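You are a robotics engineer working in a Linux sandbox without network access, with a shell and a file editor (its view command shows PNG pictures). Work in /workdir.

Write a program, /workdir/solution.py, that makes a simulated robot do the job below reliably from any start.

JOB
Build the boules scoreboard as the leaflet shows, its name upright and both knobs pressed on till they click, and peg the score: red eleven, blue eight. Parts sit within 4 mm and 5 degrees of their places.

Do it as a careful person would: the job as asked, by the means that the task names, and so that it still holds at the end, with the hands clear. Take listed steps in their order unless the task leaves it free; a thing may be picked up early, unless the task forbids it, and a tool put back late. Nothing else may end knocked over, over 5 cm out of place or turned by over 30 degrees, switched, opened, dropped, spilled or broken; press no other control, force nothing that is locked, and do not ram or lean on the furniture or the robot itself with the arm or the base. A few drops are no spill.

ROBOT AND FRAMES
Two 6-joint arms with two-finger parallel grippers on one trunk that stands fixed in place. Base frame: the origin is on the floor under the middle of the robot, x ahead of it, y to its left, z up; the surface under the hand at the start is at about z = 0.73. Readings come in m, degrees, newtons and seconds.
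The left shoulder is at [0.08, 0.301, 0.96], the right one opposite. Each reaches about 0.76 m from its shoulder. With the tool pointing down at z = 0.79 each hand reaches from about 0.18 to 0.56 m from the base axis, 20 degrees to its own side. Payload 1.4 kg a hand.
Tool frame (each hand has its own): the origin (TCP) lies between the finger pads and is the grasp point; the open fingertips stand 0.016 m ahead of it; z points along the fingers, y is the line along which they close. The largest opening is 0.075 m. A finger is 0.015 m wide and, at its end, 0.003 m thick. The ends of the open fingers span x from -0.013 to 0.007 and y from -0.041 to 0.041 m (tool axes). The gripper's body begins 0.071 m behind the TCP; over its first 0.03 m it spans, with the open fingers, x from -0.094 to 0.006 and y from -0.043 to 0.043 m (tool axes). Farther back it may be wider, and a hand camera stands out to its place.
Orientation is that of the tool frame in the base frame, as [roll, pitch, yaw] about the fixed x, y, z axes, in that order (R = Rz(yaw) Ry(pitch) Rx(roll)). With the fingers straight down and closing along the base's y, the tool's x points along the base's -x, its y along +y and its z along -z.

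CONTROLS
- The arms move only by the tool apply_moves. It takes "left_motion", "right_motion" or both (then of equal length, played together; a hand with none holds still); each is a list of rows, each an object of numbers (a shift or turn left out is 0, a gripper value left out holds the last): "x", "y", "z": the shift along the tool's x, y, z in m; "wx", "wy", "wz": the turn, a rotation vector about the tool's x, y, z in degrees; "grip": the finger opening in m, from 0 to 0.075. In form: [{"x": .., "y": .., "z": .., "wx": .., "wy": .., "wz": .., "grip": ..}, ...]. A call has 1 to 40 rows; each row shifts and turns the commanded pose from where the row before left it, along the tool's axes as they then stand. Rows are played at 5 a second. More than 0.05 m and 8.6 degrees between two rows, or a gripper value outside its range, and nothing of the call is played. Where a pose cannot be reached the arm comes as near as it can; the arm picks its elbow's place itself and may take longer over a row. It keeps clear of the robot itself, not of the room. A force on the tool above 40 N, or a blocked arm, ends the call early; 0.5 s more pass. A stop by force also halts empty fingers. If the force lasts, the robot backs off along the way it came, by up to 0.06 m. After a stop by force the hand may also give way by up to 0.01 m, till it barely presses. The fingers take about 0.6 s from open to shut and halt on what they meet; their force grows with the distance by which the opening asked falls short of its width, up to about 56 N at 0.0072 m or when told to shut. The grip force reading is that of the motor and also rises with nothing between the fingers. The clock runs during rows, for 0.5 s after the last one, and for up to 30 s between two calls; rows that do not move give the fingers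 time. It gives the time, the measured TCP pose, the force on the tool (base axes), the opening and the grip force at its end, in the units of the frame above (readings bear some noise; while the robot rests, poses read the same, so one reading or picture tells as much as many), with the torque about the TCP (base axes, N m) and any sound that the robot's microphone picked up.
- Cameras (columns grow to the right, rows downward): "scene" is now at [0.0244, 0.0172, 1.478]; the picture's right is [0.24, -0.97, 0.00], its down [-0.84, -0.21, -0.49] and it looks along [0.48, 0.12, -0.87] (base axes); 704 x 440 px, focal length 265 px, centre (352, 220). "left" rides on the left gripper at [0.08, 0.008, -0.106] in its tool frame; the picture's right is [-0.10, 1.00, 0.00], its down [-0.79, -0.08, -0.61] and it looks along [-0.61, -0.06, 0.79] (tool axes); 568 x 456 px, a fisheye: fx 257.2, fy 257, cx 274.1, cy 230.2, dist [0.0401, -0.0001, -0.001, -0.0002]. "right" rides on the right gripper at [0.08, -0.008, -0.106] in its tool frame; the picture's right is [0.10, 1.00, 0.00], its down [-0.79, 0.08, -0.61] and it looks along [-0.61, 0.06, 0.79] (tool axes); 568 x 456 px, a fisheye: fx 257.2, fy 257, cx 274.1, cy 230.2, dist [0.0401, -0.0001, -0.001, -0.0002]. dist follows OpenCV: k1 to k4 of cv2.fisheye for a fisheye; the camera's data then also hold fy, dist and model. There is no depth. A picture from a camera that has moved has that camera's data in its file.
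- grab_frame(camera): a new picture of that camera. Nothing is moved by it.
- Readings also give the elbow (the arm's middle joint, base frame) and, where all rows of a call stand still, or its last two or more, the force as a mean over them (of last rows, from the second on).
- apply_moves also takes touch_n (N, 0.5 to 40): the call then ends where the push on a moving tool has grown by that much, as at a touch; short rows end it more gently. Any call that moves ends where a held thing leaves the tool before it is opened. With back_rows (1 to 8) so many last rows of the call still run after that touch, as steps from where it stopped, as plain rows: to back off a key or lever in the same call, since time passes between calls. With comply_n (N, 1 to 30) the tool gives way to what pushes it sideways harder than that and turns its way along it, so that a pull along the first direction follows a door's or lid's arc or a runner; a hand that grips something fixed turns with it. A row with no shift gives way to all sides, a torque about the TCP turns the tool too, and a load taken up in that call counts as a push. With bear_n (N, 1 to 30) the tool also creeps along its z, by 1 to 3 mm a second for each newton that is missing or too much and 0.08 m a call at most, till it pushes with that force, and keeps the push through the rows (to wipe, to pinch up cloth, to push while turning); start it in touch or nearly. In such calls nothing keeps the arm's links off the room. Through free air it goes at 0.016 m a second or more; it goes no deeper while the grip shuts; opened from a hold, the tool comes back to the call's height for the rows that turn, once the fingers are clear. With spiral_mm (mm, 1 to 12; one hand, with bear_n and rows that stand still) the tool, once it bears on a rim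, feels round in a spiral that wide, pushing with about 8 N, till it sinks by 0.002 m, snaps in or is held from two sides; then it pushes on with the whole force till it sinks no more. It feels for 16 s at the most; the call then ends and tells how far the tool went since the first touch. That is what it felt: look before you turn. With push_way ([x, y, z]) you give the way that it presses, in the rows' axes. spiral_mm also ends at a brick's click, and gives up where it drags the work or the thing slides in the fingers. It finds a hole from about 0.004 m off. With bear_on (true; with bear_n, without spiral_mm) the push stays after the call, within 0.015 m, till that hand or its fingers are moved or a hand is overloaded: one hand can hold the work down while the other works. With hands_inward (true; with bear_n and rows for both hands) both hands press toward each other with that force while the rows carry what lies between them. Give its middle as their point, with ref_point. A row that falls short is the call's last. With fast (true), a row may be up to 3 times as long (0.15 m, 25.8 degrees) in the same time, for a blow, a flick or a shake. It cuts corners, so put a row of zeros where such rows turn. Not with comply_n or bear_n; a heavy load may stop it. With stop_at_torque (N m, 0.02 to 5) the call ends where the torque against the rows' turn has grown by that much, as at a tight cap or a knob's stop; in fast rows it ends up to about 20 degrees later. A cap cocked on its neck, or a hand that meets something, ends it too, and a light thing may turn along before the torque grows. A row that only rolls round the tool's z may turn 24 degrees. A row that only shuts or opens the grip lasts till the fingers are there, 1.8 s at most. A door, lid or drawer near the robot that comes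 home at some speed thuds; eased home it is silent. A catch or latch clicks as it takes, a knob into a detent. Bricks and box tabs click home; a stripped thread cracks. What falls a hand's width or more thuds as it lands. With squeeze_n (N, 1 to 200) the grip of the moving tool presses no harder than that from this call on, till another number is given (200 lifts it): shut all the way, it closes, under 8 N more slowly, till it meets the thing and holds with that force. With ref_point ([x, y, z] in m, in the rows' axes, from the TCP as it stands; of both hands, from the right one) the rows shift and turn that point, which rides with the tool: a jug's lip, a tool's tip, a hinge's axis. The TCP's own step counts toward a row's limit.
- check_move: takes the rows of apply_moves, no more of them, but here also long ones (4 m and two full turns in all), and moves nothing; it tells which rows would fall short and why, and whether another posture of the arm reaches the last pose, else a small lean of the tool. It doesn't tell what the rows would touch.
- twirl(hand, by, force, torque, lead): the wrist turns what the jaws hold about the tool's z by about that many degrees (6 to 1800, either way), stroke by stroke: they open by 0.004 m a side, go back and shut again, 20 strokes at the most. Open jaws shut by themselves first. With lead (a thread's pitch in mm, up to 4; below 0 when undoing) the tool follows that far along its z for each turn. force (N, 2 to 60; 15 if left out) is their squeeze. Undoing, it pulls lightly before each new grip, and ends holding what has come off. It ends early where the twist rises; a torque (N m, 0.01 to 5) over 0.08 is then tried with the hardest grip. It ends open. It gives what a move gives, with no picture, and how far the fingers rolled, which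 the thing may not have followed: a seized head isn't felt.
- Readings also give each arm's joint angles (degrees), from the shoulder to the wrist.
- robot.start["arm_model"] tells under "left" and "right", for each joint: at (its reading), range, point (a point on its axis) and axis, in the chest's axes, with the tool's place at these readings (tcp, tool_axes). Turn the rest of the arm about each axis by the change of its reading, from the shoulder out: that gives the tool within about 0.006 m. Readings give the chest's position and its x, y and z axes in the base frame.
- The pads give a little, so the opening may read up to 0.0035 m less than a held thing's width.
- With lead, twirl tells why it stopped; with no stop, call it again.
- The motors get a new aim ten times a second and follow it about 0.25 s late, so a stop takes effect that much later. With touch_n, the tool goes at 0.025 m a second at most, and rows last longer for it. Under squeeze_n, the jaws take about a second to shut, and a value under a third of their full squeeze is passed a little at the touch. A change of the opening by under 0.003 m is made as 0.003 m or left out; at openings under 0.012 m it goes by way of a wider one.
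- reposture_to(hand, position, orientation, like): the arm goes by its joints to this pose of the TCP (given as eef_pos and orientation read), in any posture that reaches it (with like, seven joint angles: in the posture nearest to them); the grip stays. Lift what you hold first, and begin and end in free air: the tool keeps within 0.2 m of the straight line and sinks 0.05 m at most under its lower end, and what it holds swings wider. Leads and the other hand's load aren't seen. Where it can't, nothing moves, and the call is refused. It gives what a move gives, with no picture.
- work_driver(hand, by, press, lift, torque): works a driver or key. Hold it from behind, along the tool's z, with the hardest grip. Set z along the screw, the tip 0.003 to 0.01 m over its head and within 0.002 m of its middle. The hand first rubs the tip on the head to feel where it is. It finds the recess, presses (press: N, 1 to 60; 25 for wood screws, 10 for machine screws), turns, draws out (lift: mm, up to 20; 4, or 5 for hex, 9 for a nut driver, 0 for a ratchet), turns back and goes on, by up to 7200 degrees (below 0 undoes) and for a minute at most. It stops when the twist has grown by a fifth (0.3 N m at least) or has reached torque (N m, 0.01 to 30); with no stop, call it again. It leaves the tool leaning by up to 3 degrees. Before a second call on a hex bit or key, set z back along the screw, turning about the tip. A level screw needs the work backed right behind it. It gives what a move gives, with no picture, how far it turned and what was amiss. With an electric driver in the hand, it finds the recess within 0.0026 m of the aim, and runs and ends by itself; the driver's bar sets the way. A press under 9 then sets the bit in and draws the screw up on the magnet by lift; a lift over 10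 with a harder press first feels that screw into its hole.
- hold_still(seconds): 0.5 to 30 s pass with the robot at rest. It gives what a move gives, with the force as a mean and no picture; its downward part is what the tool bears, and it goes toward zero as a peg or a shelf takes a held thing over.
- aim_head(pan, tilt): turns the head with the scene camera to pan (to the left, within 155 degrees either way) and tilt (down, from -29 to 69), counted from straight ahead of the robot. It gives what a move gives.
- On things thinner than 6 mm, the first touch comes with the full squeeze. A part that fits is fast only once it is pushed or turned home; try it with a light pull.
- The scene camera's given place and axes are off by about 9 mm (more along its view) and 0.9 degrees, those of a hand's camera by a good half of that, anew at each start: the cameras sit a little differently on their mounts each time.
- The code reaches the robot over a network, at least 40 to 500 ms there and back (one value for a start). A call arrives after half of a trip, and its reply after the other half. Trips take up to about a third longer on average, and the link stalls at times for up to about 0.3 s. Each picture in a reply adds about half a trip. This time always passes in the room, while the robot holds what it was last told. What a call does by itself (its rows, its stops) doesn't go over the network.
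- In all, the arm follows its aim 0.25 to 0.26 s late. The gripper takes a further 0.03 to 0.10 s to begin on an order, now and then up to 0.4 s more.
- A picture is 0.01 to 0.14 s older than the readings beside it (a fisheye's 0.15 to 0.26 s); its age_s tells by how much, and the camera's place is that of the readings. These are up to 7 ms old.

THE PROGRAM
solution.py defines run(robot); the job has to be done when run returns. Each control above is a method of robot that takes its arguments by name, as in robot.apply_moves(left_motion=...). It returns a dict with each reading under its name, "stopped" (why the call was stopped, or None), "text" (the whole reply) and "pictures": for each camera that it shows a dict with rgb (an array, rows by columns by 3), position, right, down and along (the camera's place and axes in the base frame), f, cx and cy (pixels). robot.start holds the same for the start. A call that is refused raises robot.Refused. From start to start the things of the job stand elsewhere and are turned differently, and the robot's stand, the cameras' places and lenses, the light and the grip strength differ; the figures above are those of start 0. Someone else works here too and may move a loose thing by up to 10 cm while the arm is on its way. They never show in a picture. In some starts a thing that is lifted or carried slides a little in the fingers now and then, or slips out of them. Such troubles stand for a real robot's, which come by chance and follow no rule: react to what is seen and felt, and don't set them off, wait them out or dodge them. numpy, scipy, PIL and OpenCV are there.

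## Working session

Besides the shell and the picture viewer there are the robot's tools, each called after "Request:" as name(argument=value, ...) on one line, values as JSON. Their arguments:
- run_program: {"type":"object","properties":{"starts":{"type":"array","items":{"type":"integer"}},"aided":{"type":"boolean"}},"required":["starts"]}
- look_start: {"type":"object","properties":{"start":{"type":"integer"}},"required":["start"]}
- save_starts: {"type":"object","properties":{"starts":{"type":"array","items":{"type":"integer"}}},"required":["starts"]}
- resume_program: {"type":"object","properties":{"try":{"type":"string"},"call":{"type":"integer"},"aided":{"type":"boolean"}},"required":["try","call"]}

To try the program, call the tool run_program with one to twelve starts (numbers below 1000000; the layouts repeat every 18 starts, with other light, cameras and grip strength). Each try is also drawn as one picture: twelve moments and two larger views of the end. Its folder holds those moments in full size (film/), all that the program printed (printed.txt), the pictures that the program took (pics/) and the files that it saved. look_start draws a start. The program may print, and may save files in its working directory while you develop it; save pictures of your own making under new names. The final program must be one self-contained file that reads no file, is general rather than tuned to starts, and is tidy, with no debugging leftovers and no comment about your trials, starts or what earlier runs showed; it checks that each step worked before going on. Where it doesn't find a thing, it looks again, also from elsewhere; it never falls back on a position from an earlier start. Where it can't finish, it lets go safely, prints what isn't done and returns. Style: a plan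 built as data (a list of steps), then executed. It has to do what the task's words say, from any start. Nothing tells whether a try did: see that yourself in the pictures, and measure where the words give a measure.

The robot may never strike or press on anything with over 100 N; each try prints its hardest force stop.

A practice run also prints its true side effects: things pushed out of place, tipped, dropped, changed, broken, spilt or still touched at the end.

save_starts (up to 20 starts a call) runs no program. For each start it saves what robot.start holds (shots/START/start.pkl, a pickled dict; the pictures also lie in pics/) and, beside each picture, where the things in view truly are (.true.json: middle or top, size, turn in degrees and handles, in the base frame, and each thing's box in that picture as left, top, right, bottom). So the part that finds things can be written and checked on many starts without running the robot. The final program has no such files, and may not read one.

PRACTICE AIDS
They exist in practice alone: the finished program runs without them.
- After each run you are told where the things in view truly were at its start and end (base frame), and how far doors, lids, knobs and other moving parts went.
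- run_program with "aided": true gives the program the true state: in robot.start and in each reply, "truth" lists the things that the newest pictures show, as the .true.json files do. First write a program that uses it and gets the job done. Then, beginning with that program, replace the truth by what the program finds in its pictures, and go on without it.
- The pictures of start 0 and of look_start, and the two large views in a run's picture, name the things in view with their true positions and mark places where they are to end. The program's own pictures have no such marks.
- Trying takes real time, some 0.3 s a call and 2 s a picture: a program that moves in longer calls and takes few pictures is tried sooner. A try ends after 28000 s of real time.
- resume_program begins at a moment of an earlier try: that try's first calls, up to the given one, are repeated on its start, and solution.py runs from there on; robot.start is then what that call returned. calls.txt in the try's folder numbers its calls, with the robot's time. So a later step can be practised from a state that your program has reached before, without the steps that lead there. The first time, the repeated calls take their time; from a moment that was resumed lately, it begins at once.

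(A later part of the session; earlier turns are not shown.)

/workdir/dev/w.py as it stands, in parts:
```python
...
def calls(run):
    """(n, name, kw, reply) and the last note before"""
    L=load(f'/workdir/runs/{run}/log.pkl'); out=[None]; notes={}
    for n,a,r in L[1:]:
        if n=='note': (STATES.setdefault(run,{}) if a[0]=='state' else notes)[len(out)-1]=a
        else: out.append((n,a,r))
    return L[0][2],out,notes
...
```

```bash
cd /workdir && cat src/b_shapes.py
```

```text
# ---------------------------------------------------------------- the parts' models (millimetres)

MM = 0.001
CUES = ("crease", "hole", "dark", "steel", "white", "wood", "red", "blue", "yellow", "orange", "brown")


class Shape:
    """A thing's looks and bulk: edges to find in pictures, and convex solids. Built in millimetres."""

    def __init__(self):
        self.solids, self.blocks, self.rods, self.balls = [], [], [], []
        self.edges = np.zeros((0, 17))

    def solid(self, vertices):
        vertices = np.asarray(vertices, float) * MM
        planes = ConvexHull(vertices).equations
        self.solids.append(planes[np.unique(planes.round(5), axis=0, return_index=True)[1]])
        self.blocks.append((vertices.min(0), vertices.max(0)))
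        return self

    @property
    def middle(self):
        return np.mean(self.blocks[0], axis=0)

    def spheres(self):
        """Centres and radii of spheres that fill the blocks."""
        rows = []
        for low, high in self.blocks:
            radius = (high - low).min() / 2
            counts = np.ceil((high - low - 2 * radius) / max(1.6 * radius, 0.012) - 1e-6).astype(int) + 1
            centres = grid(*[np.linspace(a + radius, b - radius, n) for a, b, n in zip(low, high, counts)])
            rows.append(np.column_stack(centres + [np.full(counts.prod(), radius)]))
        return np.vstack(rows)

    def _edge(self, points, along, out, face, other, cue):
        columns = [np.broadcast_to(np.asarray(v, float), points.shape) for v in (along, out, face, other)]
        labels = np.tile([CUES.index(cue), norm(points[1] - points[0]) * MM], (len(points), 1))
        self.edges = np.vstack([self.edges, np.hstack([points * MM, labels] + columns)])

    def line(self, a, b, out, face, other, cue, gap=4):
        """A straight edge between two faces; out points away from the stuff that cue names."""
        a, b = np.asarray(a, float), np.asarray(b, float)
        points = np.linspace(a, b, max(3, round(norm(b - a) / gap)) + 2)[1:-1]
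        self._edge(points, unit(b - a), out, face, other, cue)
        return self

    def box(self, low, high, cue=None, skip=()):
        """skip names the faces, like "-z", whose edges don't show."""
        ends = np.array([low, high], float)
        for u, i, j in itertools.product(range(3), (0, 1), (0, 1)):
            v = (u + 1) % 3
            if cue and "-+"[i] + "xyz"[u] not in skip and "-+"[j] + "xyz"[v] not in skip:
                a, b = ends.copy()
                a[u] = b[u] = ends[i, u]
                a[v] = b[v] = ends[j, v]
                one, two = np.eye(3)[u] * (2 * i - 1), np.eye(3)[v] * (2 * j - 1)
                self.line(a, b, one + two, one, two, cue)
        return self.solid(corners(low, high))

    def patch(self, centre, u, v, cue, gap=2):
        """A rectangle with the half sides u and v, in the face that looks along u x v."""
        face = unit(np.cross(u, v))
        for out, along in ((u, v), (-u, v), (v, u), (-v, u)):
            self.line(centre + out - along, centre + out + along, out, face, face, cue, gap)
        return self

    def hole(self, centre, face, radius, count):
        rim = circle(face, count)
        self._edge(centre + radius * rim, np.cross(face, rim), rim, face, face, "hole")
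        return self

    def rod(self, x, y, low, high, radius, cue, rims=()):
        """An upright cylinder; rims lists the ends (-1, 1) that show."""
        self.rods.append((np.array([x, y, low]) * MM, np.array([x, y, high]) * MM, radius * MM, CUES.index(cue)))
        ring = circle(Z, 24)
        for end in rims:
            centre = np.array([x, y, high if end > 0 else low])
            self._edge(centre + radius * ring, np.cross(Z, ring), ring + end * Z, end * Z, ring, cue)
        return self.solid(np.vstack([radius * circle(Z, 12) + (x, y, z) for z in (low, high)]))

    def ball(self, z, radius, cue):
        self.balls.append((z * MM * Z, radius * MM, CUES.index(cue)))
        return self.solid(np.vstack([radius * (math.cos(a) * circle(Z, 8) + math.sin(a) * Z) + z * Z
                                     for a in (-1.3, -0.65, 0, 0.65, 1.3)]))

    def outline(self, eye):
        """The edge points that face an eye, as rows of place, cue, spacing, direction and outward way."""
        E = self.edges.copy()
        view = unit(eye - E[:, :3])
        facing = np.sort([(view * E[:, 11:14]).sum(1), (view * E[:, 14:17]).sum(1)], axis=0)
        flat = (E[:, 11:14] * E[:, 14:17]).sum(1) > 0.99
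        E[(facing[0] > 0) & ~flat, 3] = CUES.index("crease")
        rows = [E[np.where(flat | (facing[0] > 0), facing[0] > 0.15, facing[1] > 0), :11]]
        for a, b, radius, cue in self.rods:
            off = (eye - a) * (1, 1, 0)
            c = min(radius / max(norm(off), 1e-6), 1.0)
            line = np.linspace(a, b, max(3, round(norm(b - a) / 0.002)) + 2)[1:-1]
            for side in (-1, 1) if c < 0.9 else ():
                out = c * unit(off) + side * math.sqrt(1 - c * c) * np.cross(Z, unit(off))
                rows.append(np.hstack([line + radius * out, np.tile(np.r_[cue, 0.002, Z, out], (len(line), 1))]))
        for centre, radius, cue in self.balls:
            view, c = unit(eye - centre), min(radius / norm(eye - centre), 0.99)
            ring = circle(view, 48)
            out = c * view + math.sqrt(1 - c * c) * ring
            rows.append(np.hstack([centre + radius * out, np.tile([cue, radius / 8], (48, 1)), np.cross(view, ring), out]))
        return np.vstack(rows)

    def hides(self, eye, points, grow):
        """Which points lie in or behind the solids, grown by so much, as seen from the eye."""
        hidden = np.zeros(len(points), bool)
        for planes in self.solids:
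            start = planes[:, :3] @ eye + planes[:, 3] - grow
            if start.max() > 0:
                slope = (points - eye) @ planes[:, :3].T + 1e-12
                t = -start / slope
                hidden |= np.where(slope < 0, t, 0).max(1) < np.where(slope >= 0, t, 1).min(1).clip(0, 1)
        return hidden


FOOT_TOP, HOLDER_TOP, POST_HEIGHT, BAR_HEIGHT, TENON = 25.6, 22.0, 165.0, 24.0, 18.0
SIDE = {"red": -1, "blue": 1}
CHALK_HOLE, RING = (25.0, -26.0), (-25.0, -26.0)


def mortise(colour):
    return np.array([65.0 * SIDE[colour], 22.0, FOOT_TOP])


def score_hole(points):
    """Even scores run up a post's left side and odd ones up its right."""
    return np.array([10.0 if points % 2 else -10.0, -9.0, 16.0 + 21.0 * (points // 2)])


def foot_shape():
    """It stands on z = 0 with its front to -y; so do the other parts."""
    shape = Shape().box((-110, -52, 0), (110, 52, FOOT_TOP), "wood")
    for colour in SIDE:
        shape.patch(mortise(colour), 16.5 * X, 6.3 * Y, "hole")
    return shape.hole(np.r_[CHALK_HOLE, FOOT_TOP], Z, 6.4, 20).rod(*RING, FOOT_TOP, 31, 15, "crease", (1,))


def post_shape(colour):
    left, right = sorted((20 * SIDE[colour], -26 * SIDE[colour]))
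    shape = Shape().box((left, -9, 0), (right, 9, POST_HEIGHT), colour)
    for points in range(14):
        shape.hole(score_hole(points), -Y, 2.7, 8)
    return shape.box((-16, -6, -TENON), (16, 6, 0), "wood", ("+z",)).rod(0, 0, POST_HEIGHT, POST_HEIGHT + 34, 4, "wood")


def bar_shape():
    shape = Shape().box((-95, -12, 0), (95, 12, BAR_HEIGHT), "wood")
    for x in (-65, 65):
        shape.hole(np.array([x, 0, BAR_HEIGHT]), Z, 4.4, 16).hole(x * X, -Z, 4.4, 16)
    return shape


NAME = [[(-37, -4), (-37, 4), (-33, 4), (-32, 2), (-33, -0.5), (-37, -0.5)], [(-22.5, 4), (-28, 4), (-28, -4), (-22.5, -4)],
        [(-28, 0), (-24.5, 0)], [(-25.5, 6.5), (-24.5, 7.5)], [(-20, 4), (-13, 4)], [(-16.5, 4), (-16.5, -4)],
        [(-11, -4), (-7.5, 4), (-4.5, -4)], [(0, -4), (0, 4), (6, -4), (6, 4)],
        [(13.5, -5), (10.5, -3), (9.5, 0), (11, 3.5), (13.5, 4.5), (16.5, 3.5), (17.5, 0), (16.5, -3), (13.5, -5), (17.5, -7), (20, -6.5)],
        [(21.5, 4), (21.5, -2.5), (24.5, -4.5), (27, -2.5), (27, 4)], [(38, 4), (32.5, 4), (32.5, -4), (38, -4)], [(32.5, 0), (36, 0)]]


def strokes(image, blur):
    """What stands out as thin lines in an image."""
    image = cv2.GaussianBlur(image, (0, 0), blur)
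    return image - cv2.GaussianBlur(image, (0, 0), 4)


def lettering():
    """The name in the middle of both faces of the bar, two pixels to a millimetre."""
    lines = [np.int32(np.array(line) * (2, -2) + (82, 17)) for line in NAME]
    return strokes(cv2.polylines(np.zeros((35, 165), np.float32), lines, False, 1.0), 2)


def leaflet_shape():
    """A panel that leans back from its lower edge; its brown plan view stands out."""
    up = np.array([0, math.sin(math.radians(28)), math.cos(math.radians(28))])
    plan = 101.5 * X + 50 * up
    shape = Shape().patch(153 * up, 210 * X, 149 * up, "white", 12).patch(plan, 72.5 * X, 34 * up, "wood", 4)
    shape.solid([plan + x * X + h * up + y * Y for x in (-72.5, 72.5) for h in (-34, 34) for y in (0, 5)])
    for k in range(8):
        shape.solid([x * X + (37.7 * k + h) * up + y * Y for x in (-210, 210) for h in (0, 37.7) for y in (0, 170 - 22 * k)])
    return shape


@dataclass
class Grip:
    pose: np.ndarray         # the tool's, in the thing's frame
    width: float
    cost: float


def pinches(width, points, closing, ahead, tilts, pads, cost):
    """Grips that close along an axis, tilted about it from ahead, with a point at a place (x, z) on the pads."""
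    grips = []
    for point, tilt, (x, z), side in itertools.product(points, tilts, pads, (1, -1)):
        way = turn(closing, tilt)[:3, :3] @ ahead
        pose = frame([np.cross(side * closing, way), side * closing, way], np.array(point) * MM) @ shift(-x * MM, 0, -z * MM)
        grips.append(Grip(pose, width * MM, cost(point, tilt) + 0.1 * (z - pads[0][1])))
    return grips


def resting(shape, *turns):
    """The shape, turned in these ways, with its middle over the origin and its lowest point on z = 0."""
    poses = []
    for T in turns:
        T = T @ move(-shape.middle)
        lowest = min(apply(T, corners(*block))[:, 2].min() for block in shape.blocks)
        poses.append(shift(z=-lowest) @ T)
    return poses


@dataclass(eq=False)
class Kind:
    """What is known of a kind of thing beforehand."""
    shape: Shape
    cue: str                 # the stuff that it is sought by
    rests: list              # how it can lie on the table, the usual way first
    twins: np.ndarray        # turns that leave it the same
    grips: list = ()
    squeeze: float = 50.0
    weight: float = 0.1
    spare: float = 0.008     # between it and each open finger
    contrast: float = 1.0    # how well its edges show
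    lookalikes: list = ()    # turns that don't leave it the same, but nearly all of its outline


SAME, HALVES, ROUND = turn(Z, [0]), turn(Z, [0, 180]), turn(Z, np.arange(0, 360, 15))
UPRIGHT, LYING = np.eye(4), turn(X, -90)


def make_kinds():
    foot, bar, holder = foot_shape(), bar_shape(), Shape().box((-110, -25, 0), (110, 25, HOLDER_TOP), "brown")
    slate, leaflet = Shape().box((-43.5, -3, 0), (43.5, 3, 160), "dark"), leaflet_shape()
    jack, chalk = Shape().ball(0, 15, "orange"), Shape().rod(0, 0, 0, 60, 6, "white", (-1, 1))
    knob = Shape().ball(19, 15, "steel").rod(0, 0, 0, 10, 12.5, "steel", (-1,))
    peg = Shape().rod(0, 0, -15.7, 0, 7.2, "yellow", (-1, 1)).rod(0, 0, -17.3, -15.7, 5.6, "yellow", (-1,)).rod(0, 0, 0, 16, 2.5, "wood", (1,))
    walls = [pinches(2 * half, [(x, y, FOOT_TOP) for x in (-65, 65)], Y, -Z, span(30, 5), [(-4, -0.5)], lambda p, t: abs(t) / 12)
             for y, half in ((40.1, 11.9), (-18.1, 33.9))]
    rolls = turn(X, [0, 90, 180, 270])
    kinds = {
        "foot": Kind(foot, "wood", resting(foot, UPRIGHT), SAME, walls[0] + walls[1], 200, 4.8, 0.0035),
        "bar": Kind(bar, "wood", resting(bar, *rolls), HALVES,
                    pinches(24, [(x, 0, 12) for x in span(30, 15)], Y, -Z, span(60, 10), [(0, 4), (0, 8)], lambda p, t: abs(p[0]) / 30)
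                    + [grip for closing, ahead in ((Z, Y), (Y, Z))
                       for grip in pinches(24, [(0, 0, 12)], closing, ahead, span(60, 10), [(0, 15)], lambda p, t: abs(t) / 30)],
                    200, 0.8, lookalikes=move(bar.middle) @ rolls[1:] @ move(-bar.middle)),
        "holder": Kind(holder, "brown", resting(holder, UPRIGHT), SAME),
        "leaflet": Kind(leaflet, "wood", resting(leaflet, UPRIGHT), SAME),
        "slate": Kind(slate, "dark", resting(slate, LYING, UPRIGHT), HALVES,
                      pinches(6, [(x, 0, z) for x in span(24, 12) for z in (146, 153)], Y, -Z, span(80, 5), [(0, 3)],
                              lambda p, t: abs(p[0]) / 30 + (p[2] - 146) / 20), 200, 2.2),
        "jack": Kind(jack, "orange", resting(jack, UPRIGHT), (ROUND[:, None] @ turn(X, span(60, 15))).reshape(-1, 4, 4),
                     pinches(30, [(0, 0, 0)], X, -Z, [0], [(0, 10)], lambda p, t: 0), 25),
        "chalk": Kind(chalk, "white", resting(chalk, LYING, UPRIGHT), ROUND,
                      pinches(12, [(0, 0, 44), (0, 0, 52)], X, -Z, np.arange(0, 121, 10), [(0, 4), (0, 9), (2, 11.5)],
                              lambda p, t: (p[2] - 44) / 20)
                      + pinches(60, [(0, 0, 30)], Z, Y, span(40, 10), [(1, 9)], lambda p, t: 3), 35),
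        "knob": Kind(knob, "steel", resting(knob, UPRIGHT, turn(X, -82)), ROUND,
                     pinches(30, [(0, 0, 19)], X, -Z, np.r_[0:41:10, 46, 52, 60:101:10], [(-1, 2), (0, 7)], lambda p, t: t / 60)
                     + pinches(34, [(0, 0, 17)], Z, Y, span(30, 15), [(0, 4)], lambda p, t: 2)
                     + pinches(37, [(1, 0, 16)], unit(X - Z), Y, span(30, 15), [(0, 4)], lambda p, t: 4)
                     + pinches(37, [(-1, 0, 16)], unit(X + Z), Y, span(30, 15), [(0, 4)], lambda p, t: 4),
                     200, 0.6, contrast=0.92),
        "peg": Kind(peg, "yellow", resting(peg, LYING, UPRIGHT), ROUND,
                    pinches(14, [(0, 0, -12), (0, 0, -9)], X, Z, np.arange(40, 131, 5), [(1, 9), (2, 11), (3, 12)], lambda p, t: t / 60)
                    + pinches(14, [(0, 0, -9)], X, Z, (50, 52.5, 55, 125, 127.5, 130), [(-3, 12.5)], lambda p, t: 4)
                    + pinches(33.5, [(0, 0, -0.75)], Z, Y, span(40, 10), [(1, 8)], lambda p, t: 2)
                    + pinches(33.5, [(0, 0, -0.75)], Z, Y, (-40, -35, 35, 40), [(-2, 10)], lambda p, t: 4),
                    40, contrast=0.87, lookalikes=[shift(z=-0.0165) @ turn(X, 180)]),
    }
    for colour in SIDE:
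        post = post_shape(colour)
        kinds[colour] = Kind(post, colour, resting(post, *(LYING @ turn(Z, [0, 180, 90, -90]))), SAME,
                             pinches(46, [(-3 * SIDE[colour], 0, z) for z in range(30, 141, 15)], X, Y, np.arange(-70, 41, 5),
                                     [(0, 4), (0, 8)], lambda p, t: abs(p[2] - 70) / 60), 200, 0.95)
    return kinds


KINDS = make_kinds()
PARTS = {"foot": "foot", "red post": "red", "blue post": "blue", "holder": "holder", "name bar": "bar", "slate": "slate",
         "leaflet": "leaflet", "jack": "jack", "chalk": "chalk", "first knob": "knob", "second knob": "knob",
         "first peg": "peg", "second peg": "peg"}
IN_HOLDER = {"slate": (-55, 0, 6), "chalk": (32, 0, 6), "jack": (86, 0, 37)}


# ---------------------------------------------------------------- the robot's model

OPEN = 0.075
CAMERA_MOUNTS = {"left": twist(np.r_[0.0795, 0.0078, -0.1068, np.radians([-28.5, -31.4, 91.7])]),
                 "right": twist(np.r_[0.0795, -0.0076, -0.1059, np.radians([-30.6, -27.75, 81.05])])}
JAW_OUTLINE = [
    [(-42.7, -37.5, -39.1), (-16.3, -37.5, -0.8), (-3.7, -37.5, 13.2), (5.6, -37.5, 13.4)],
    [(7.2, -39.6, 13.5), (8, -44.2, -14.3), (7.9, -61.8, -55.9), (7.2, -62.5, -63.5), (-21.4, -63, -63.3)],
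    [(7.2, 37.5, 14.1), (-3.9, 37.5, 13.9), (-16.7, 37.5, 0.6), (-28, 37.5, -17.3)],
    [(-25.3, 59.4, -70.5), (6.2, 61.2, -69.1), (4.7, 62.2, -51.8), (7.2, 59.6, -49.1), (7.4, 44.5, -13.8), (7.3, 39.9, 12.3)],
    [(7.4, 26.4, -65.2), (8.2, 5, -65.7)],
    [(-41, -30.2, -98.6), (-39.3, -29.1, -89.2)],
    [(-31.7, 27.3, -91.2), (-30.9, 27.7, -99.4)],
]
FINGER_PROFILE = [(14, -5, 3), (6, -12, 5), (-4, -20, 7), (-15, -27, 10), (-29, -37, 16), (-45, -48, 22), (-61, -62, 26)]
PALM = Shape().box((-94, -43, -105), (8, 43, -64)).rod(-44, 0, -215, -105, 31, "dark").box((-14, -22, -135), (101, 22, -110))
FINGERS = {side: Shape().solid([(x, side * y, z) for z, far, thick in FINGER_PROFILE + [(-70, -62, 25)]
                                for x, y in ((far, 0), (8, 0), (8, thick - 1), (0.4 * far, thick - 1))]) for side in (-1, 1)}
TRUNK = Shape().box((-70, -450, 815), (165, 450, 892)).box((-60, -45, 892), (40, 45, 1330))
LIMB, WRIST = Shape().box((-20, -42, -42), (280, 42, 42)), Shape().box((-30, -35, -35), (100, 35, 95))


def jaw_shape(hand):
    """The open jaws' outline as their own camera sees it; the right hand mirrors the left."""
    shape, mirror = Shape(), 1 if hand == "left" else -1
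    for line in JAW_OUTLINE:
        line = np.array(line) * (1, mirror, 1)
        for a, b in zip(line, line[1:]):
            view = unit(CAMERA_MOUNTS[hand][:3, 3] / MM - a)
            shape.line(a, b, mirror * np.cross(b - a, view), view, view, "dark", 2.5)
    return shape
```

```bash
cd /workdir/dev && cat w.py; cat ../src/e_arms.py
```

```text
import os
os.environ['OMP_NUM_THREADS']=os.environ['OPENBLAS_NUM_THREADS']='1'
from lib import *
cv2.setNumThreads(1)
for f in sorted(glob.glob('/workdir/src/[a-z]_*.py')): exec(compile(open(f).read(),f,'exec'))
def lying(x,y,yaw,z,c,cx=0): return shift(x,y,z)@turn(Z,yaw)@turn(X,-90)@shift(x=-cx,z=-c)
def place(t):
    n=t['name']; x,y,z=t['centre']; yaw=t['yaw']
    if n=='red score post': return 'red',lying(x,y,yaw,.739,.0885,.003)
    if n=='blue score post': return 'blue',lying(x,y,yaw,.739,.0885,-.003)
    if n=='score peg': return 'peg',lying(x,y,yaw,.737,-.001)
    if 'leaflet' in n: return 'leaflet',shift(x,y,.73)@turn(Z,yaw)@shift(y=-.096)
    k={'scoreboard foot':'foot','name bar':'bar','ball knob':'knob','slate holder':'holder','slate':'slate','chalk stick':'chalk','jack ball':'jack'}.get(n)
    return k,shift(x,y,t['foot_top_z'][0]+.015*(k=='jack'))@turn(Z,yaw)
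def overlay(v,bodies=None,sc=2,crop=None,up=True):
    im=cv2.resize(v.picture.rgb.astype(np.uint8),None,fx=sc,fy=sc,interpolation=cv2.INTER_CUBIC)
    for b in v.world.known() if bodies is None else bodies:
        M=inv(v.camera.pose)@b.pose; rows=v._outline(b,M)
        for a,c in zip(v.picture.project(apply(M,rows[:,:3])),rows[:,3]):
            cv2.circle(im,(int(((a[0]+0.5)*sc-0.5)*8),int(((a[1]+0.5)*sc-0.5)*8)),5,(0,255,0) if c else (0,255,255),-1,cv2.LINE_AA,3)
    if crop: im=im[int(crop[1]*sc):int(crop[3]*sc),int(crop[0]*sc):int(crop[2]*sc)]
    return im[::-1,::-1].copy() if v.picture.bend is not None and up else im
class Stub:
    def __init__(s,start): s.start=start
def truth_world(i):
    start,P,T=survey(i); w=World(Stub(start)); free=dict(w.things)
    for t in sorted(T,key=lambda t:t['name']!='slate holder'):
        k,p=place(t); n=[n for n in free if PARTS[n]==k][0]; b=free.pop(n)
        if b.parent is None: w.lay(b,p,spread((1,1,.1),(.05,.05,.7)))
        b.known=True
    return w,P,T
def replay(i,hook):
    w,P,T=truth_world(i)
    for cam,p,r in P:
        for a in w.arms: a.read(r)
        v=View(w,w.cameras[cam],p); w.track(v); hook(w,cam,v)
    return w
def rect(v,T,xr,yr,res,step=0.02):
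    xs=np.arange(xr[0],xr[1],res); ys=np.arange(yr[1],yr[0],-res)
    G=np.stack(list(np.meshgrid(xs,ys))+[np.zeros((len(ys),len(xs)))],-1)
    im=Image.fromarray(cv2.remap(v.picture.rgb,v.pixels(apply(T,G.reshape(-1,3))).reshape(len(ys),-1,2).astype(np.float32),None,cv2.INTER_CUBIC).clip(0,255).astype(np.uint8)); d=ImageDraw.Draw(im)
    for x in np.arange(np.ceil(xr[0]/step),xr[1]/step)*step:
        u=(x-xr[0])/res; d.text((u+1,0),'%d'%round(x*1000),fill=(255,0,255))
        for y in np.arange(np.ceil(yr[0]/step),yr[1]/step)*step:
            t=(yr[1]-y)/res; d.line([u-2,t,u+2,t],fill=(0,255,0)); d.line([u,t-2,u,t+2],fill=(0,255,0))
    for y in np.arange(np.ceil(yr[0]/step),yr[1]/step)*step: d.text((0,(yr[1]-y)/res-5),'%d'%round(y*1000),fill=(255,0,255))
    return im
def ideal(i):
    w,P,T=truth_world(i)
    for arm in w.arms: arm.joints.values[:]=0; arm.tool.rel=np.eye(4); arm.joints.correct(0)
    for n in IN_HOLDER: w.things[n].known=True
    return w
STATES={}
def calls(run):
    """(n, name, kw, reply) and the last note before"""
    L=load(f'/workdir/runs/{run}/log.pkl'); out=[None]; notes={}
    for n,a,r in L[1:]:
        if n=='note': (STATES.setdefault(run,{}) if a[0]=='state' else notes)[len(out)-1]=a
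        else: out.append((n,a,r))
    return L[0][2],out,notes
def joint_log(run,hand):
    st,C,_=calls(run); ch=Chain(st,hand); cmd=read_pose(st,hand); out={}
    for k,c in enumerate(C):
        if c is None or c[0] not in('apply_moves','hold_still') or 'refused' in c[2]: continue
        rows=c[1].get(hand+'_motion',[]); path=[]
        for row in rows:
            v=[row.get(n,0) for n in ('x','y','z','wx','wy','wz')]; cmd=cmd@twist(np.r_[v[:3],np.radians(v[3:])]); path.append(ch.angles(cmd))
        if c[2]['stopped'] and rows: cmd=read_pose(c[2],hand)
        out[k]=dict(order=ch.angles(cmd),q=ch.angles(read_pose(c[2],hand)),rows=len(rows),path=path,t=c[2]['clock'],F=np.r_[c[2][hand+'_force'],c[2][hand+'_moment']],ja=c[2][hand+'_joint angles'])
    return ch,out
def pic(c):
    cam=c[1]['camera']; p=dict(c[2]['pictures'][cam]); p['rgb']=cv2.imdecode(p['rgb'],1); return p
def restore(run,k,cache={}):
    """world as after the look that ended with call k; views of that look"""
    if run not in cache: cache[run]=calls(run)
    st,C,N=cache[run]
    k=min(j for j in N if j>=k and N[j][0]=='look'); _,cams,S=N[k]
    class W0(World):
        def track(s,v): pass
    w=W0(Stub(st)); del W0.track
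    last=[c[2] for c in C[1:k+1] if 'left_eef_pos' in c[2]][-1]
    for a in w.arms:
        a.read(last); a.joints.true=S['q'][a.hand]; a.tool.parent=None; a.tool.rel=S['tools'][a.hand]
    for n,c in w.cameras.items(): c.parent=None; c.rel=S['cameras'][n]
    for n,b in w.things.items(): b.parent=None; b.rel,b.known=S['things'][n][:2]
    return w,[View(w,w.cameras[c[1]['camera']],pic(c)) for c in C[k-len(cams)+1:k+1]]
def zoom(v,point,half=60,sc=4,lines=True,bodies=None):
    c=v.pixels(np.array([point]))[0]; H,W=v.picture.rgb.shape[:2]
    x=int(np.clip(c[0],half,W-half)); y=int(np.clip(c[1],half,H-half))
    return overlay(v,bodies if lines else [],sc,(x-half,y-half,x+half,y+half))
class Replay:
    class Refused(Exception): pass
    def __init__(s,st,C): s.start,s.C,s.n=st,C,0
    def __getattr__(s,name):
        def call(**k):
            s.n+=1; c=s.C[s.n]; assert c[0]==name,(s.n,c[0],name)
            return dict(c[2],pictures={c[1]['camera']:pic(c)}) if name=='grab_frame' else c[2]
        return call
def revive(run,k,cache={}):
    """a Job as it was before the look that holds call k (or the next one); job.cams names that look's cameras"""
    if run not in cache: cache[run]=calls(run)
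    st,C,N=cache[run]; SS=STATES[run]
    k=min(j for j in SS if j+1+len(SS[j][1])>=k); _,cams,S=SS[k]
    track=World.track; World.track=lambda s,v:None
    job=Job(World(Replay(st,C))); World.track=track; w=job.world; w.robot.n=k; job.cams=cams; M=w.kalman.members
    n=len(S['P']); 
    for m,d in zip(M,S['members']):
        if isinstance(m,Joints): m.values,m.way,m.q=d; m.terms=m._terms(m.q); m.correct(0.0)
        else:
            m.parent=None if d[0] is None else M[d[0]]; m.rel=d[1]
            if d[2] is not None: m.known=d[2]
    w.kalman.P=S['P'].copy(); w.whites={w.cameras[n]:v for n,v in S['whites'].items() if v is not None}
    for a,(l,b,g),gap in zip(w.arms,S['loads'],S['gaps']): a.load,a.burden,a.grip,a.gap=(w.things[l] if l else None),b,g,gap
    job.placed=set(S.get('placed',()))
    for nm in S.get('tumbled',()): w.things[nm].tumbled=True
    if S['site'] is not None: job.table=Table(w); job.table.site=S['site']
    return job
def onward(job,run):
    """moves a revived job on to its next look; False at the end"""
    w=job.world; r=w.robot; SS=STATES[run]; later=[j for j in SS if j>=r.n]
    if not later: return False
    k=min(later); _,job.cams,S=SS[k]; M=w.kalman.members; ev=list(S['events'])
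    while True:
        while ev and ev[0][0]<=r.n:
            _,name,par,rel,cov=ev.pop(0); w.things[name].settle(None if par is None else M[par],rel,cov)
        if r.n>=k: break
        r.n+=1; rep=r.C[r.n][2]
        if 'left_eef_pos' in rep:
            for a in w.arms: a.read(rep)
    for m,d in zip(M,S['members']):
        if isinstance(m,Body): m.known=d[2]
    for a,(l,b,g) in zip(w.arms,S['loads']): a.load,a.burden,a.grip=(w.things[l] if l else None),b,g
    return True
def verbose():
    f=World._follow
    def g(s,v,b):
        n=len(b.fits); P=b.pose; c=v.camera.pose; f(s,v,b)
        if len(b.fits)>n:
            t=b.fits[-1]; print('  %-11s q %.2f len %3.0f surprise %4.1f shift'%(b.name,t.quality,t.length,t.surprise),(P[:3,:3]@t.shift[:3]*1e3).round(1),np.degrees(P[:3,:3]@t.shift[3:]).round(1),'cam moved',((v.camera.pose-c)[:3,3]*1e3).round(1))
    World._follow=g


# ---------------------------------------------------------------- the arms

def read_pose(reply, hand):
    T = move(reply[hand + "_eef_pos"])
    T[:3, :3] = Rotation.from_euler("xyz", reply[hand + "_orientation"], degrees=True).as_matrix()
    return T


def hand_spheres(*gaps):
    """Spheres round the fingers at some openings, the palm and the camera, in the tool's frame."""
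    rows = []
    for gap, (z, far, thick), side in itertools.product(gaps, FINGER_PROFILE, (-1, 1)):
        rows += [(x, side * (gap / MM + thick) / 2, z, thick / 2) for x in np.linspace(far + thick / 2, 8 - thick / 2, 3)]
    rows += [(x, y, -85, 25) for x in (-73, -43, -13) for y in (-23, 0, 23)]
    rows += [(-44, 0, z, 38) for z in (-125, -155, -185)]
    rows += [(x, 0, -122, 19) for x in (5, 30, 55)] + [(86, y, -117, 21) for y in (-7, 7)]
    return np.array(rows) * MM


def hand_berth():
    """The spheres that the robot keeps off its own body; it gives the back of the palm a wider berth."""
    spheres = hand_spheres(OPEN)
    spheres[:, 3] += 0.012 * (spheres[:, 0] < -0.07)
    return spheres[(spheres[:, 3] > 0.018) | (np.arange(len(spheres)) % 3 == 0)]


class Arm:
    """An arm with its hand and camera. Each joint is a spring with friction, so its command has to lead it."""
    STIFFNESS = np.array([1.4, 1.4, 1.4, 0.175, 0.175, 0.175])      # N m a degree
    FRICTION = np.array([0.2, 0.3, 0.32, 0.33, 0.3, 0.28])          # degrees
    MOST_LEAD = np.array([7.3, 12.2, 12.2])

    def __init__(self, kalman, start, hand):
        self.hand, self.chain = hand, Chain(start, hand)
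        self.order = self.chain.angles(read_pose(start, hand))
        self.trim, self.burden, self.grip, self.wariness = np.zeros(6), 0.0, None, 0.0
        self.joints = Joints(kalman, self.chain, self.order)
        self.jitter = Frame(kalman, self.joints)
        self.tool = Frame(kalman, self.jitter, covariance=spread(0.8, 0.25))
        mount = CAMERA_MOUNTS[hand]
        self.camera = Frame(kalman, self.tool, mount, spread((5, 2.5, 5), 0.35, inv(mount)))
        self.jaws = Body(kalman, "jaws", Kind(jaw_shape(hand), "dark", [], SAME))
        self.jaws.parent, self.jaws.rel, self.load = self.tool, np.eye(4), None
        self.read(start)

    def read(self, reply):
        self.joints.read(self.chain.angles(read_pose(reply, self.hand)))
        self.jitter.settle(self.joints, np.eye(4), spread(0.12, 0.04))
        self.gap = reply[self.hand + "_finger_gap"]

    @property
    def q(self):
        return self.joints.true

    @property
    def hold(self):
        """The tool's pose on its load; a foot that has drooped in the fingers comes level again as it is set down."""
        return self.grip if self.load.kind is KINDS["foot"] else inv(self.load.rel)

    def angles(self, T):
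        """True joint angles for true poses of the tool."""
        return self.chain.angles(move(-self.joints.values[:3]) @ T @ inv(self.tool.rel))

    def pose(self, q):
        return move(self.joints.values[:3]) @ self.chain.pose(q) @ self.tool.rel

    def polar(self, outward, radius, z, lean, roll=0.0):
        """Joint angles for a place round the arm's base, turned outward from straight ahead."""
        return self.angles(shift(*self.chain.base[:2]) @ turn(Z, -self.chain.side * outward) @ shift(radius, 0, z)
                           @ hand_axes(0, lean, roll))

    def spheres(self, q, hand, as_read=False):
        """Centres and radii along the arm, from the shoulder to the given spheres of the hand."""
        shoulder, elbow, end, wrist, tool = self.chain.links(q + (self.joints.q - self.q) * as_read)
        parts = [(shoulder, [(0, 0, z, 0.052) for z in np.linspace(0, self.chain.upper, 6)]),
                 (elbow, [(x, 0, 0, 0.05) for x in np.linspace(0.05, self.chain.fore, 5)]),
                 (end, [(self.chain.neck, 0, z, 0.038) for z in (0.025, 0.065)]), (tool, hand)]
        centres = np.concatenate([apply(T, np.array(rows)[:, :3]) for T, rows in parts], -2)
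        return centres + self.joints.values[:3] * (not as_read), np.concatenate([np.array(rows)[:, 3] for _, rows in parts])

    def solids(self):
        """What of the arm can hide things from a camera."""
        shoulder, elbow, end, _, _ = move(self.joints.values[:3]) @ np.array(self.chain.links(self.q))
        return ([(LIMB, shoulder @ turn(Y, -90)), (LIMB, elbow), (WRIST, end), (PALM, self.tool.pose)]
                + [(shape, self.tool.pose @ shift(y=side * self.gap / 2)) for side, shape in FINGERS.items()])

    def strain(self, q, force, point):
        """The leads at which the joints press with a force at a point of the tool."""
        lever = self.chain.pose(q)[:3, :3] @ point
        return np.degrees(self.chain.jacobian(q)).T @ np.r_[force, np.cross(lever, force)] / self.STIFFNESS

    def swing(self, way, point):
        """How far aside a point of the tool goes for each newton along a way, when nothing holds against it."""
        give = apply(self.pose(self.q + self.strain(self.q, way, point)), point) - apply(self.pose(self.q), point)
        return norm(np.cross(give, way))

    def strength(self, q):
        """The newtons with which the tool can press down before the elbow or the wrist counts as blocked."""
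        _, elbow, end, wrist, tool = self.chain.links(q)
        levers = [np.abs(np.cross(tool[..., :3, 3] - T[..., :3, 3], T[..., :3, axis])[..., 2]) + 1e-3
                  for T, axis in ((elbow, 1), (end, 1), (wrist, 2))]
        return (self.MOST_LEAD * self.STIFFNESS[2:5] / np.stack(levers, -1)).min(-1)

    def bias(self, q):
        """The leads that hold the arm and its load still."""
        return self.trim + (self.strain(q, self.burden * Z, self.load.rel[:3] @ np.r_[self.load.shape.middle, 1]) if self.load else 0)

    def friction(self, q):
        """The shoulder's grows with the weight that it holds out."""
        return self.FRICTION * (1 + np.eye(6)[1] * ramp(q[1], -20, 100) * 2.2)

    def orders(self, path, rubs=True):
        """The commands that make the joints follow a path of true angles."""
        orders, last = [], self.joints.q
        way = np.clip((self.order - last - self.bias(self.q)) / self.friction(last), -1, 1) * rubs
        for true in path:
            q = self.joints.reading_for(true)
            moves = np.abs(q - last) > 0.025
            way, last = np.where(moves, np.sign(q - last) * rubs, way), np.where(moves, q, last)
            orders.append(last + way * self.friction(q) + self.bias(true))
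        return np.array(orders)

    def rows(self, orders):
        """Rows for commands, with the command that each one leads to; long steps are split."""
        rows, last = [], self.order
        for order in np.clip(orders, self.chain.low + 0.3, self.chain.high - 0.3):
            distance, degrees = apart(self.chain.pose(last), self.chain.pose(order))
            for q in np.linspace(last, order, 2 + int(max(distance / 0.046, degrees / 8)))[1:]:
                step, last = untwist(inv(self.chain.pose(last)) @ self.chain.pose(q)), q
                rows.append((dict(zip(("x", "y", "z", "wx", "wy", "wz"), np.r_[step[:3], np.degrees(step[3:])].tolist())), q))
< truncated lines 273-280 >
... 0.2), (0.1, 0.1, 2))


def on_table(pose, covariance):
    """A covariance in the table's axes, in those of a pose."""
    R = np.kron(np.eye(2), pose[:3, :3].T)
    return R @ covariance @ R.T


def in_pads(grip, mm, degrees):
    """The covariance of a held thing that slides and swivels between the pads by about so much."""
    return adjoint(grip) @ spread((mm, 0.15 * mm, mm), (0.15 * degrees, degrees, 0.15 * degrees)) @ adjoint(grip).T


class World:
    """The robot's link, its cameras and all things on the table."""

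    def __init__(self, robot):
        self.robot, self.kalman, self.whites, self.clicks = robot, Filter(), {}, 0
        self.arms = [Arm(self.kalman, robot.start, hand) for hand in HANDS]
        self.cameras = {arm.hand: arm.camera for arm in self.arms}
        self.cameras["scene"] = Frame(self.kalman, None, Picture(robot.start["pictures"]["scene"]).given, spread((6, 6, 9), 0.7))
        self.things = {name: Body(self.kalman, name, KINDS[kind]) for name, kind in PARTS.items()}
        for name, place in IN_HOLDER.items():
            self.things[name].settle(self.things["holder"], move(np.array(place) * MM), spread((1, 0.6, 0.4), (1, 0.5, 0.5)))
        for hand in HANDS:
            self.track(View(self, self.cameras[hand], robot.start["pictures"][hand]))

    def known(self):
        return [body for body in self.things.values() if body.known]

    def family(self, body):
        return [body] + [other for other in self.things.values() if other is not body and other.rides_on(body)]

    def call(self, control, **arguments):
        try:
            reply = getattr(self.robot, control)(**arguments)
        except self.robot.Refused as refusal:
            raise Trouble(str(refusal)) from refusal
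        for arm in self.arms:
            arm.read(reply)
        self.clicks += any(word in str(reply.get("heard")) for word in ("snap", "click"))
        return reply

    def hides(self, eye, points, but=()):
        solids = [(body.shape, body.pose, 0.0005) for body in self.known() if body not in but]
        solids += [(shape, T, 0.0015) for shape, T in [(TRUNK, np.eye(4))] + self.arms[0].solids() + self.arms[1].solids()]
        hidden = np.zeros(len(points), bool)
        for shape, T, grow in solids:
            T = inv(T)
            hidden |= shape.hides(apply(T, eye), apply(T, points), grow)
        return hidden

    def look(self, *cameras):
        """New pictures, with all known things matched in them."""
        self.call("hold_still", seconds=0.5)
        pictures = [self.robot.grab_frame(camera=camera)["pictures"][camera] for camera in cameras]
        views = [View(self, self.cameras[camera], data) for camera, data in zip(cameras, pictures)]
        for body in self.things.values():
            body.fits = []
        for view in views:
            self.track(view)
        for arm in self.arms:
            if arm.load and not arm.load.trusted:
                self._follow_load(arm.load, sorted(views, key=lambda view: view.camera is not arm.camera))
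        return views

    def track(self, view):
        for arm in self.arms:
            if view.camera is arm.camera and arm.gap > OPEN - 0.001 and not arm.load:
                self._learn(view, arm.jaws, view.fit(arm.jaws))
        # The clearest things come first, since each one tells better where the camera is.
        fits = [(view.fit(body), body) for body in self.known() if all(body is not arm.load for arm in self.arms)]
        for _, body in sorted([pair for pair in fits if pair[0]], key=lambda pair: -pair[0].merit):
            self._follow(view, body)

    def _learn(self, view, body, fit, least=FAIR):
        if fit and fit.length >= 20:
            body.fits.append(fit)
            if fit.quality > least and fit.surprise < 30:
                trust = 0.05 if body.kind is KINDS["leaflet"] else float(ramp(fit.quality, 0.25, 0.6))
                self.kalman.update(view.coupling(body), trust * fit.H, trust * fit.b)

    def _follow(self, view, body):
        """Matches a thing that may have been nudged."""
        fit = view.fit(body)
        if fit and fit.length > 50 and (fit.quality < 0.55 or fit.surprise > 20):
            leeway = spread(1.5, 2) if body.parent else on_table(body.pose, NUDGED)
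            other = view.fit(body, leeway)
            if other and other.quality > max(fit.quality + 0.1 * (fit.surprise <= 20) - 0.02, 0.5) and other.surprise < 16:
                body.loosen(leeway)
                fit = other
        self._learn(view, body, fit)

    def _follow_load(self, body, views):
        """Matches a held thing, which is only taken to have slid where the pictures together clearly speak for that."""
        doubts = {view: view.doubt(body) for view in views}

        def story(order, leeway):
            pose, surprise = body.pose, 0.0
            for view in order:
                fit = view.match(body, pose, leeway + doubts[view])
                if fit and fit.length >= 20 and fit.quality > FINE:
                    pose, surprise = pose @ twist(fit.shift), surprise + fit.surprise
                    leeway = np.linalg.solve(np.eye(6) + leeway @ fit.H, leeway)
            fits = filter(None, (view.match(body, pose, 0.2 * doubts[view]) for view in views))
            return sum(fit.merit for fit in fits) - 0.1 * surprise, pose, leeway

        fits = filter(None, (view.fit(body) for view in views))
        if any(fit.length > 40 and (fit.quality < 0.6 or fit.surprise > 12) for fit in fits):
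            slides = [story(order, in_pads(inv(body.rel), 4 * scale, 7 * scale))
                      for scale in (1, 2.5) for order in itertools.permutations(views)]
            # Nothing slides upward.
            slides = [slide for slide in slides if (slide[1] @ inv(body.rel) - body.parent.pose)[2, 3] < 0.003]
            merit, pose, leeway = max(slides, key=lambda slide: slide[0], default=(-np.inf, None, None))
            if merit > story(views, np.zeros((6, 6)))[0] + 1.6:
                body.rel = inv(body.parent.pose) @ pose
                body.loosen(leeway)
        for view in views:
            self._learn(view, body, view.fit(body), FINE)

    def turns_out_otherwise(self, body, views):
        """Whether a peg's pin or the bar's name shows it to lie another way round than was thought, which is then put right."""
        turns = [np.eye(4), *body.kind.lookalikes]
        merits = [sum(view.speaks_for(body, body.pose @ T) for view in views) for T in turns] if turns[1:] else [0]
        if max(merits) < merits[0] + CLEARLY:
            return False
        body.settle(body.parent, body.rel @ turns[np.argmax(merits)], spread(1.5, 1.5))
        return True

    def lay(self, body, pose, covariance):
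        """Takes a thing to lie loose in a pose, with a covariance in the table's axes."""
        body.settle(None, pose, on_table(pose, covariance))

    def bases(self, body):
        """What a thing may lie on, besides the table."""
        return [self.things[name] for name in ("foot", "holder") if body.tumbled and body.size < 0.08]

    def level(self, body, points):
        """The height of what bears a thing at some places."""
        levels = np.full(np.shape(points)[:-1], TABLE)
        for base in self.bases(body):
            high = base.shape.blocks[0][1]
            levels[(np.abs(apply(inv(base.pose), points)[..., :2]) < high[:2]).all(-1)] = TABLE + high[2]
        return levels

    def at_rest(self, body):
        """The nearest pose in which a thing lies still; a round thing is spun about its axis to suit."""
        pose = move(body.centre) if body.kind is KINDS["jack"] else body.pose
        if body.kind.twins is ROUND and abs(pose[2, 2]) < 0.9:
            pose = pose @ turn(Z, heading(pose[2, :2]) + 90)
        rest = max(body.kind.rests, key=lambda rest: rest[2, :3] @ pose[2, :3])
        R = (pose @ inv(rest))[:3, :3]
        return shift(*body.centre[:2], self.level(body, body.centre)) @ turn(Z, heading(R[:2, 0] + (R[1, 1], -R[0, 1]))) @ rest

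    def merit(self, body):
        """Above 0 where the newest pictures showed it where it is thought to be, and 0 if they couldn't show it."""
        return sum(fit.merit for fit in body.fits if fit.length > 25)

    def _seeds(self, view, body, rest, level, near):
        """Poses on a level where the picture has the thing's stuff in the thing's size."""
        pitch = 0.003
        outline = apply(rest, corners(*body.shape.blocks[0]))
        half = np.abs(outline[:, :2]).max(0)
        height = np.interp(0.7 if half.max() > 0.02 else 0.45, (0, 1), (outline[:, 2].min(), outline[:, 2].max()))
        x, y = np.meshgrid(np.arange(0.0, 0.9, pitch), np.arange(-0.55, 0.85, pitch))
        points = np.dstack([x, y, np.full(x.shape, level + height)])
        pixels = view.pixels(points)
        stuff, plain, dark = (sample(view.picture.likeness(cue), pixels) for cue in (body.kind.cue, "plain", "dark"))
        if body.kind.cue in SHADES:
            disc = cv2.getStructuringElement(cv2.MORPH_ELLIPSE, (2 * int(half.min() / pitch) + 11,) * 2)
            stuff = np.minimum(cv2.morphologyEx(stuff, cv2.MORPH_TOPHAT, disc), 1) * np.maximum(plain, 0.5)
        elif body.kind.cue == "brown":
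            stuff *= ramp(dark, 0.5, 1.5)
        u, v = np.meshgrid(*[span(norm(half) + 0.012, pitch)] * 2)
        yaws = np.arange(0, 180, 15) if half.max() > 0.02 else np.zeros(1)
        scores = []
        for yaw in np.radians(yaws):
            out = np.maximum(np.abs(u * math.cos(yaw) + v * math.sin(yaw)) - half[0], np.abs(v * math.cos(yaw) - u * math.sin(yaw)) - half[1])
            inside, rim = out < -0.001, (out > 0.003) & (out < 0.012)
            scores.append(cv2.filter2D(stuff, -1, inside / inside.sum() - rim / rim.sum()) * cv2.filter2D(plain + 0.5, -1, rim / rim.sum()))
        best = np.max(scores, 0) * view.picture.shows(pixels) * (np.hypot(x - near[0], y - near[1]) < near[2])
        size = 2 * int(max(half.min(), 0.012) / pitch) + 1
        rows, columns = np.nonzero((best == cv2.dilate(best, np.ones((size, size)))) & (best > 0.15))
        spots = points[rows, columns]
        reach = np.min([norm(spots[:, :2] - arm.chain.base[:2], axis=1) for arm in self.arms], 0)
        borne = (self.level(body, spots) == level) | (level == TABLE)
        free = borne & view.sees(spots, self.family(body)) & (reach < 0.7 + 0.2 * (not body.kind.grips)) & ((spots[:, 0] > 0.17) | (np.abs(spots[:, 1]) > 0.45))
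        ways = (0, 180) if len(yaws) > 1 else (0,) if abs(rest[2, 2]) > 0.9 else range(0, 360, 30)
        return [shift(spots[k, 0], spots[k, 1], level) @ turn(Z, yaws[np.argmax(scores, 0)[rows[k], columns[k]]] + way) @ rest
                for k in np.argsort(-best[rows, columns] * free)[:min(free.sum(), 8 if len(ways) == 1 else 4)] for way in ways]

    def best_guess(self, body, views, guesses, loose=False):
        """The pose that the pictures speak for most, or None; each guess has a view, a pose and a covariance."""
        family, found = self.family(body), []
        before = body.parent, body.rel, [member.known for member in family]
        body.parent = None
        for member in family:
            member.known = True
        for view, pose, covariance in guesses:
            body.rel = pose
            fit = view.match(body, pose, covariance)
            if fit and fit.quality > FAIR:
                body.rel = pose @ twist(fit.shift)
                if not (loose and self.crowded(body, body.rel, -0.004)):
                    fits = [other.match(member, member.pose, spread(1.5, 1)) for other in views for member in family]
                    found.append((sum(fit.merit for fit in fits if fit), body.rel))
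        body.parent, body.rel = before[:2]
        for member, known in zip(family, before[2]):
            member.known = known
        merit, pose = max(found, key=lambda pair: pair[0], default=(0, None))
        return pose if merit > 0.05 * (body.size / MM) ** 0.65 else None

    def adopt(self, body, views):
        """Follows a thing that was found anew."""
        for member in self.family(body):
            member.known, member.fits = True, []
        for member, view in itertools.product(self.family(body), views):
            self._follow(view, member)

    def search(self, body, views, near=(0.4, 0.1, 1.0)):
        """Looks for a thing lying loose near a place (x, y, radius); whether it was found."""
        wide = spread((7, 7, 0.2), (0.1, 0.1, 12)) if body.size < 0.06 else LOOSE
        rests = body.kind.rests if body.tumbled else body.kind.rests[:1]
        levels = [TABLE] + [TABLE + base.shape.blocks[0][1][2] for base in self.bases(body)]
        guesses = [(view, pose, on_table(pose, wide)) for view, rest, level in itertools.product(views, rests, levels)
                   for pose in self._seeds(view, body, rest, level, near)]
        pose = self.best_guess(body, views, guesses, loose=True)
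        if pose is not None:
            self.lay(body, pose, LOOSE if body.size > 0.2 else spread((8, 8, 0.2), (0.5, 0.5, 10)))
            self.adopt(body, views)
            self.turns_out_otherwise(body, views)
        return pose is not None

    def spot(self, body, views, parent, poses, covariance):
        """Looks for a thing in some poses on another; whether it was found."""
        pose = self.best_guess(body, views, [(view, pose, covariance) for view in views for pose in poses])
        if pose is not None:
            body.settle(parent, inv(parent.pose) @ pose, covariance)
            self.adopt(body, views)
        return pose is not None

    def crowded(self, body, poses, margin, others=None):
        """Whether a thing in these poses comes nearer than a margin to others."""
        spheres = body.shape.spheres()
        others = [other for other in self.known() if not other.rides_on(body)] if others is None else others
        blocks = [(other.pose, *block) for other in others for block in other.shape.blocks]
        return distances(apply(poses, spheres[:, :3]), spheres[:, 3], blocks) < margin


def distances(centres, radii, blocks):
    """For each set of spheres, the least gap to any of the blocks (pose, low, high), up to 5 cm."""
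    points, sizes = centres.reshape(-1, 3), np.broadcast_to(radii, centres.shape[:-1]).ravel()
    gaps = np.full(len(points), 0.05)
    for T, low, high in blocks:
        middle, half = apply(T, (low + high) / 2), (high - low) / 2
        extent = np.abs(T[:3, :3]) @ half + 0.05
        k = np.nonzero(points[:, 2] - sizes < middle[2] + extent[2])[0]
        k = k[(np.abs(points[k, :2] - middle[:2]) - sizes[k, None] < extent[:2]).all(1)]
        if len(k):
            out = np.abs((points[k] - middle) @ T[:3, :3]) - half
            gaps[k] = np.minimum(gaps[k], norm(np.maximum(out, 0), axis=1) + np.minimum(out.max(1), 0) - sizes[k])
    return gaps.reshape(centres.shape[:-1]).min(-1)
```

```bash
cd /workdir/dev && python - <<'E'
from w import *
st,C,N=calls('028_start163')
for k in range(1084,len(C)):
    c=C[k]
    if c[0]=='grab_frame': continue
    a=c[1]; r=c[2]
    n={kk:len(v) for kk,v in a.items() if 'motion' in kk}
    print(k,c[0],n, r.get('stopped'), '|', [l for l in r['text'].split('\n') if 'reach' in l or 'short' in l or 'heard' in l][:3])
    if c[0]=='apply_moves':
        print('   R',np.round(r['right_joint angles'],1), r['right_eef_pos'], r['right_force'])
        print('   L',np.round(r['left_joint angles'],1), r['left_eef_pos'], r['left_force'])
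E
```

```text
1085 check_move {'left_motion': 21} None | ['every row is in reach']
1086 apply_moves {'left_motion': 21} None | []
   R [ 63.5  60.7   0.   62.9  -4.8 111.6  -8.2] [0.4166, 0.2655, 0.857] [2.8, 4.0, -1.0]
   L [-22.2  35.2   0.  106.1  14.1  43.5 -77. ] [0.5152, 0.3878, 0.8181] [2.0, 1.8, -1.8]
1087 check_move {'right_motion': 10} None | ['every row is in reach']
1088 apply_moves {'right_motion': 10} None | []
   R [ 60.7  83.1   0.   23.3  13.7 102.6  27.2] [0.4282, 0.3222, 0.8256] [-3.8, -6.3, 1.4]
   L [-22.1  35.2   0.  106.1  14.1  43.6 -77.1] [0.5156, 0.387, 0.8182] [2.1, 1.3, -1.6]
1089 hold_still {} None | []
1093 check_move {'left_motion': 38} None | ['every row is in reach']
1094 apply_moves {'left_motion': 38} None | []
   R [ 60.6  83.2   0.   23.1  13.8 102.6  27.3] [0.4291, 0.322, 0.8267] [0.0, 1.3, 0.9]
   L [-81.  -15.8   0.  114.7  68.5  89.6  -0.9] [0.0933, 0.5061, 0.9913] [0.4, 0.7, 0.5]
1095 check_move {'right_motion': 40} None | ['every row is in reach']
1096 apply_moves {'right_motion': 40} None | ['right hand out of reach, approached as far as the arm can: row 1 (row 1: the arm is stretched; short by 0.01 m and 0.0 degrees)']
   R [ 60.6  83.8   0.   17.3  16.6 102.5  27.2] [0.432, 0.3278, 0.8532] [-2.9, -4.7, 2.5]
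   L [-81.  -15.8   0.  114.7  68.5  89.6  -0.9] [0.0933, 0.506, 0.9912] [1.1, 1.6, 1.2]
1097 check_move {'right_motion': 40} None | ['every row is in reach']
1098 apply_moves {'right_motion': 40} stopped in row 39 (right hand): the arm was blocked (hand on something outside); the commanded pose is now the measured one | []
   R [ 18.7  45.2   0.  145.1 -70.7  85.2  65.5] [0.4399, -0.115, 0.7618] [1.7, 0.5, 3.3]
   L [-81.  -15.8   0.  114.7  68.5  89.5  -0.9] [0.0936, 0.5059, 0.9911] [0.3, -0.7, -0.2]
1099 check_move {'right_motion': 36} None | ['every row is in reach']
1100 apply_moves {'right_motion': 36} None | []
   R [-69.2 -16.    0.  109.7  79.3  97.9  12.7] [0.1123, -0.4748, 1.0142] [-0.5, -1.2, -3.0]
   L [-81.  -15.8   0.  114.7  68.5  89.5  -0.9] [0.0935, 0.5059, 0.9911] [0.2, 0.9, 0.0]
1101 check_move {'right_motion': 2} None | ['every row is in reach']
1102 apply_moves {'right_motion': 2} None | []
   R [-69.1 -16.    0.  109.7  79.3  98.   12.8] [0.1125, -0.4751, 1.0143] [1.6, -1.1, 0.5]
   L [-81.  -15.8   0.  114.7  68.5  89.5  -0.9] [0.0935, 0.5059, 0.9911] [-0.4, 0.3, 1.6]
```

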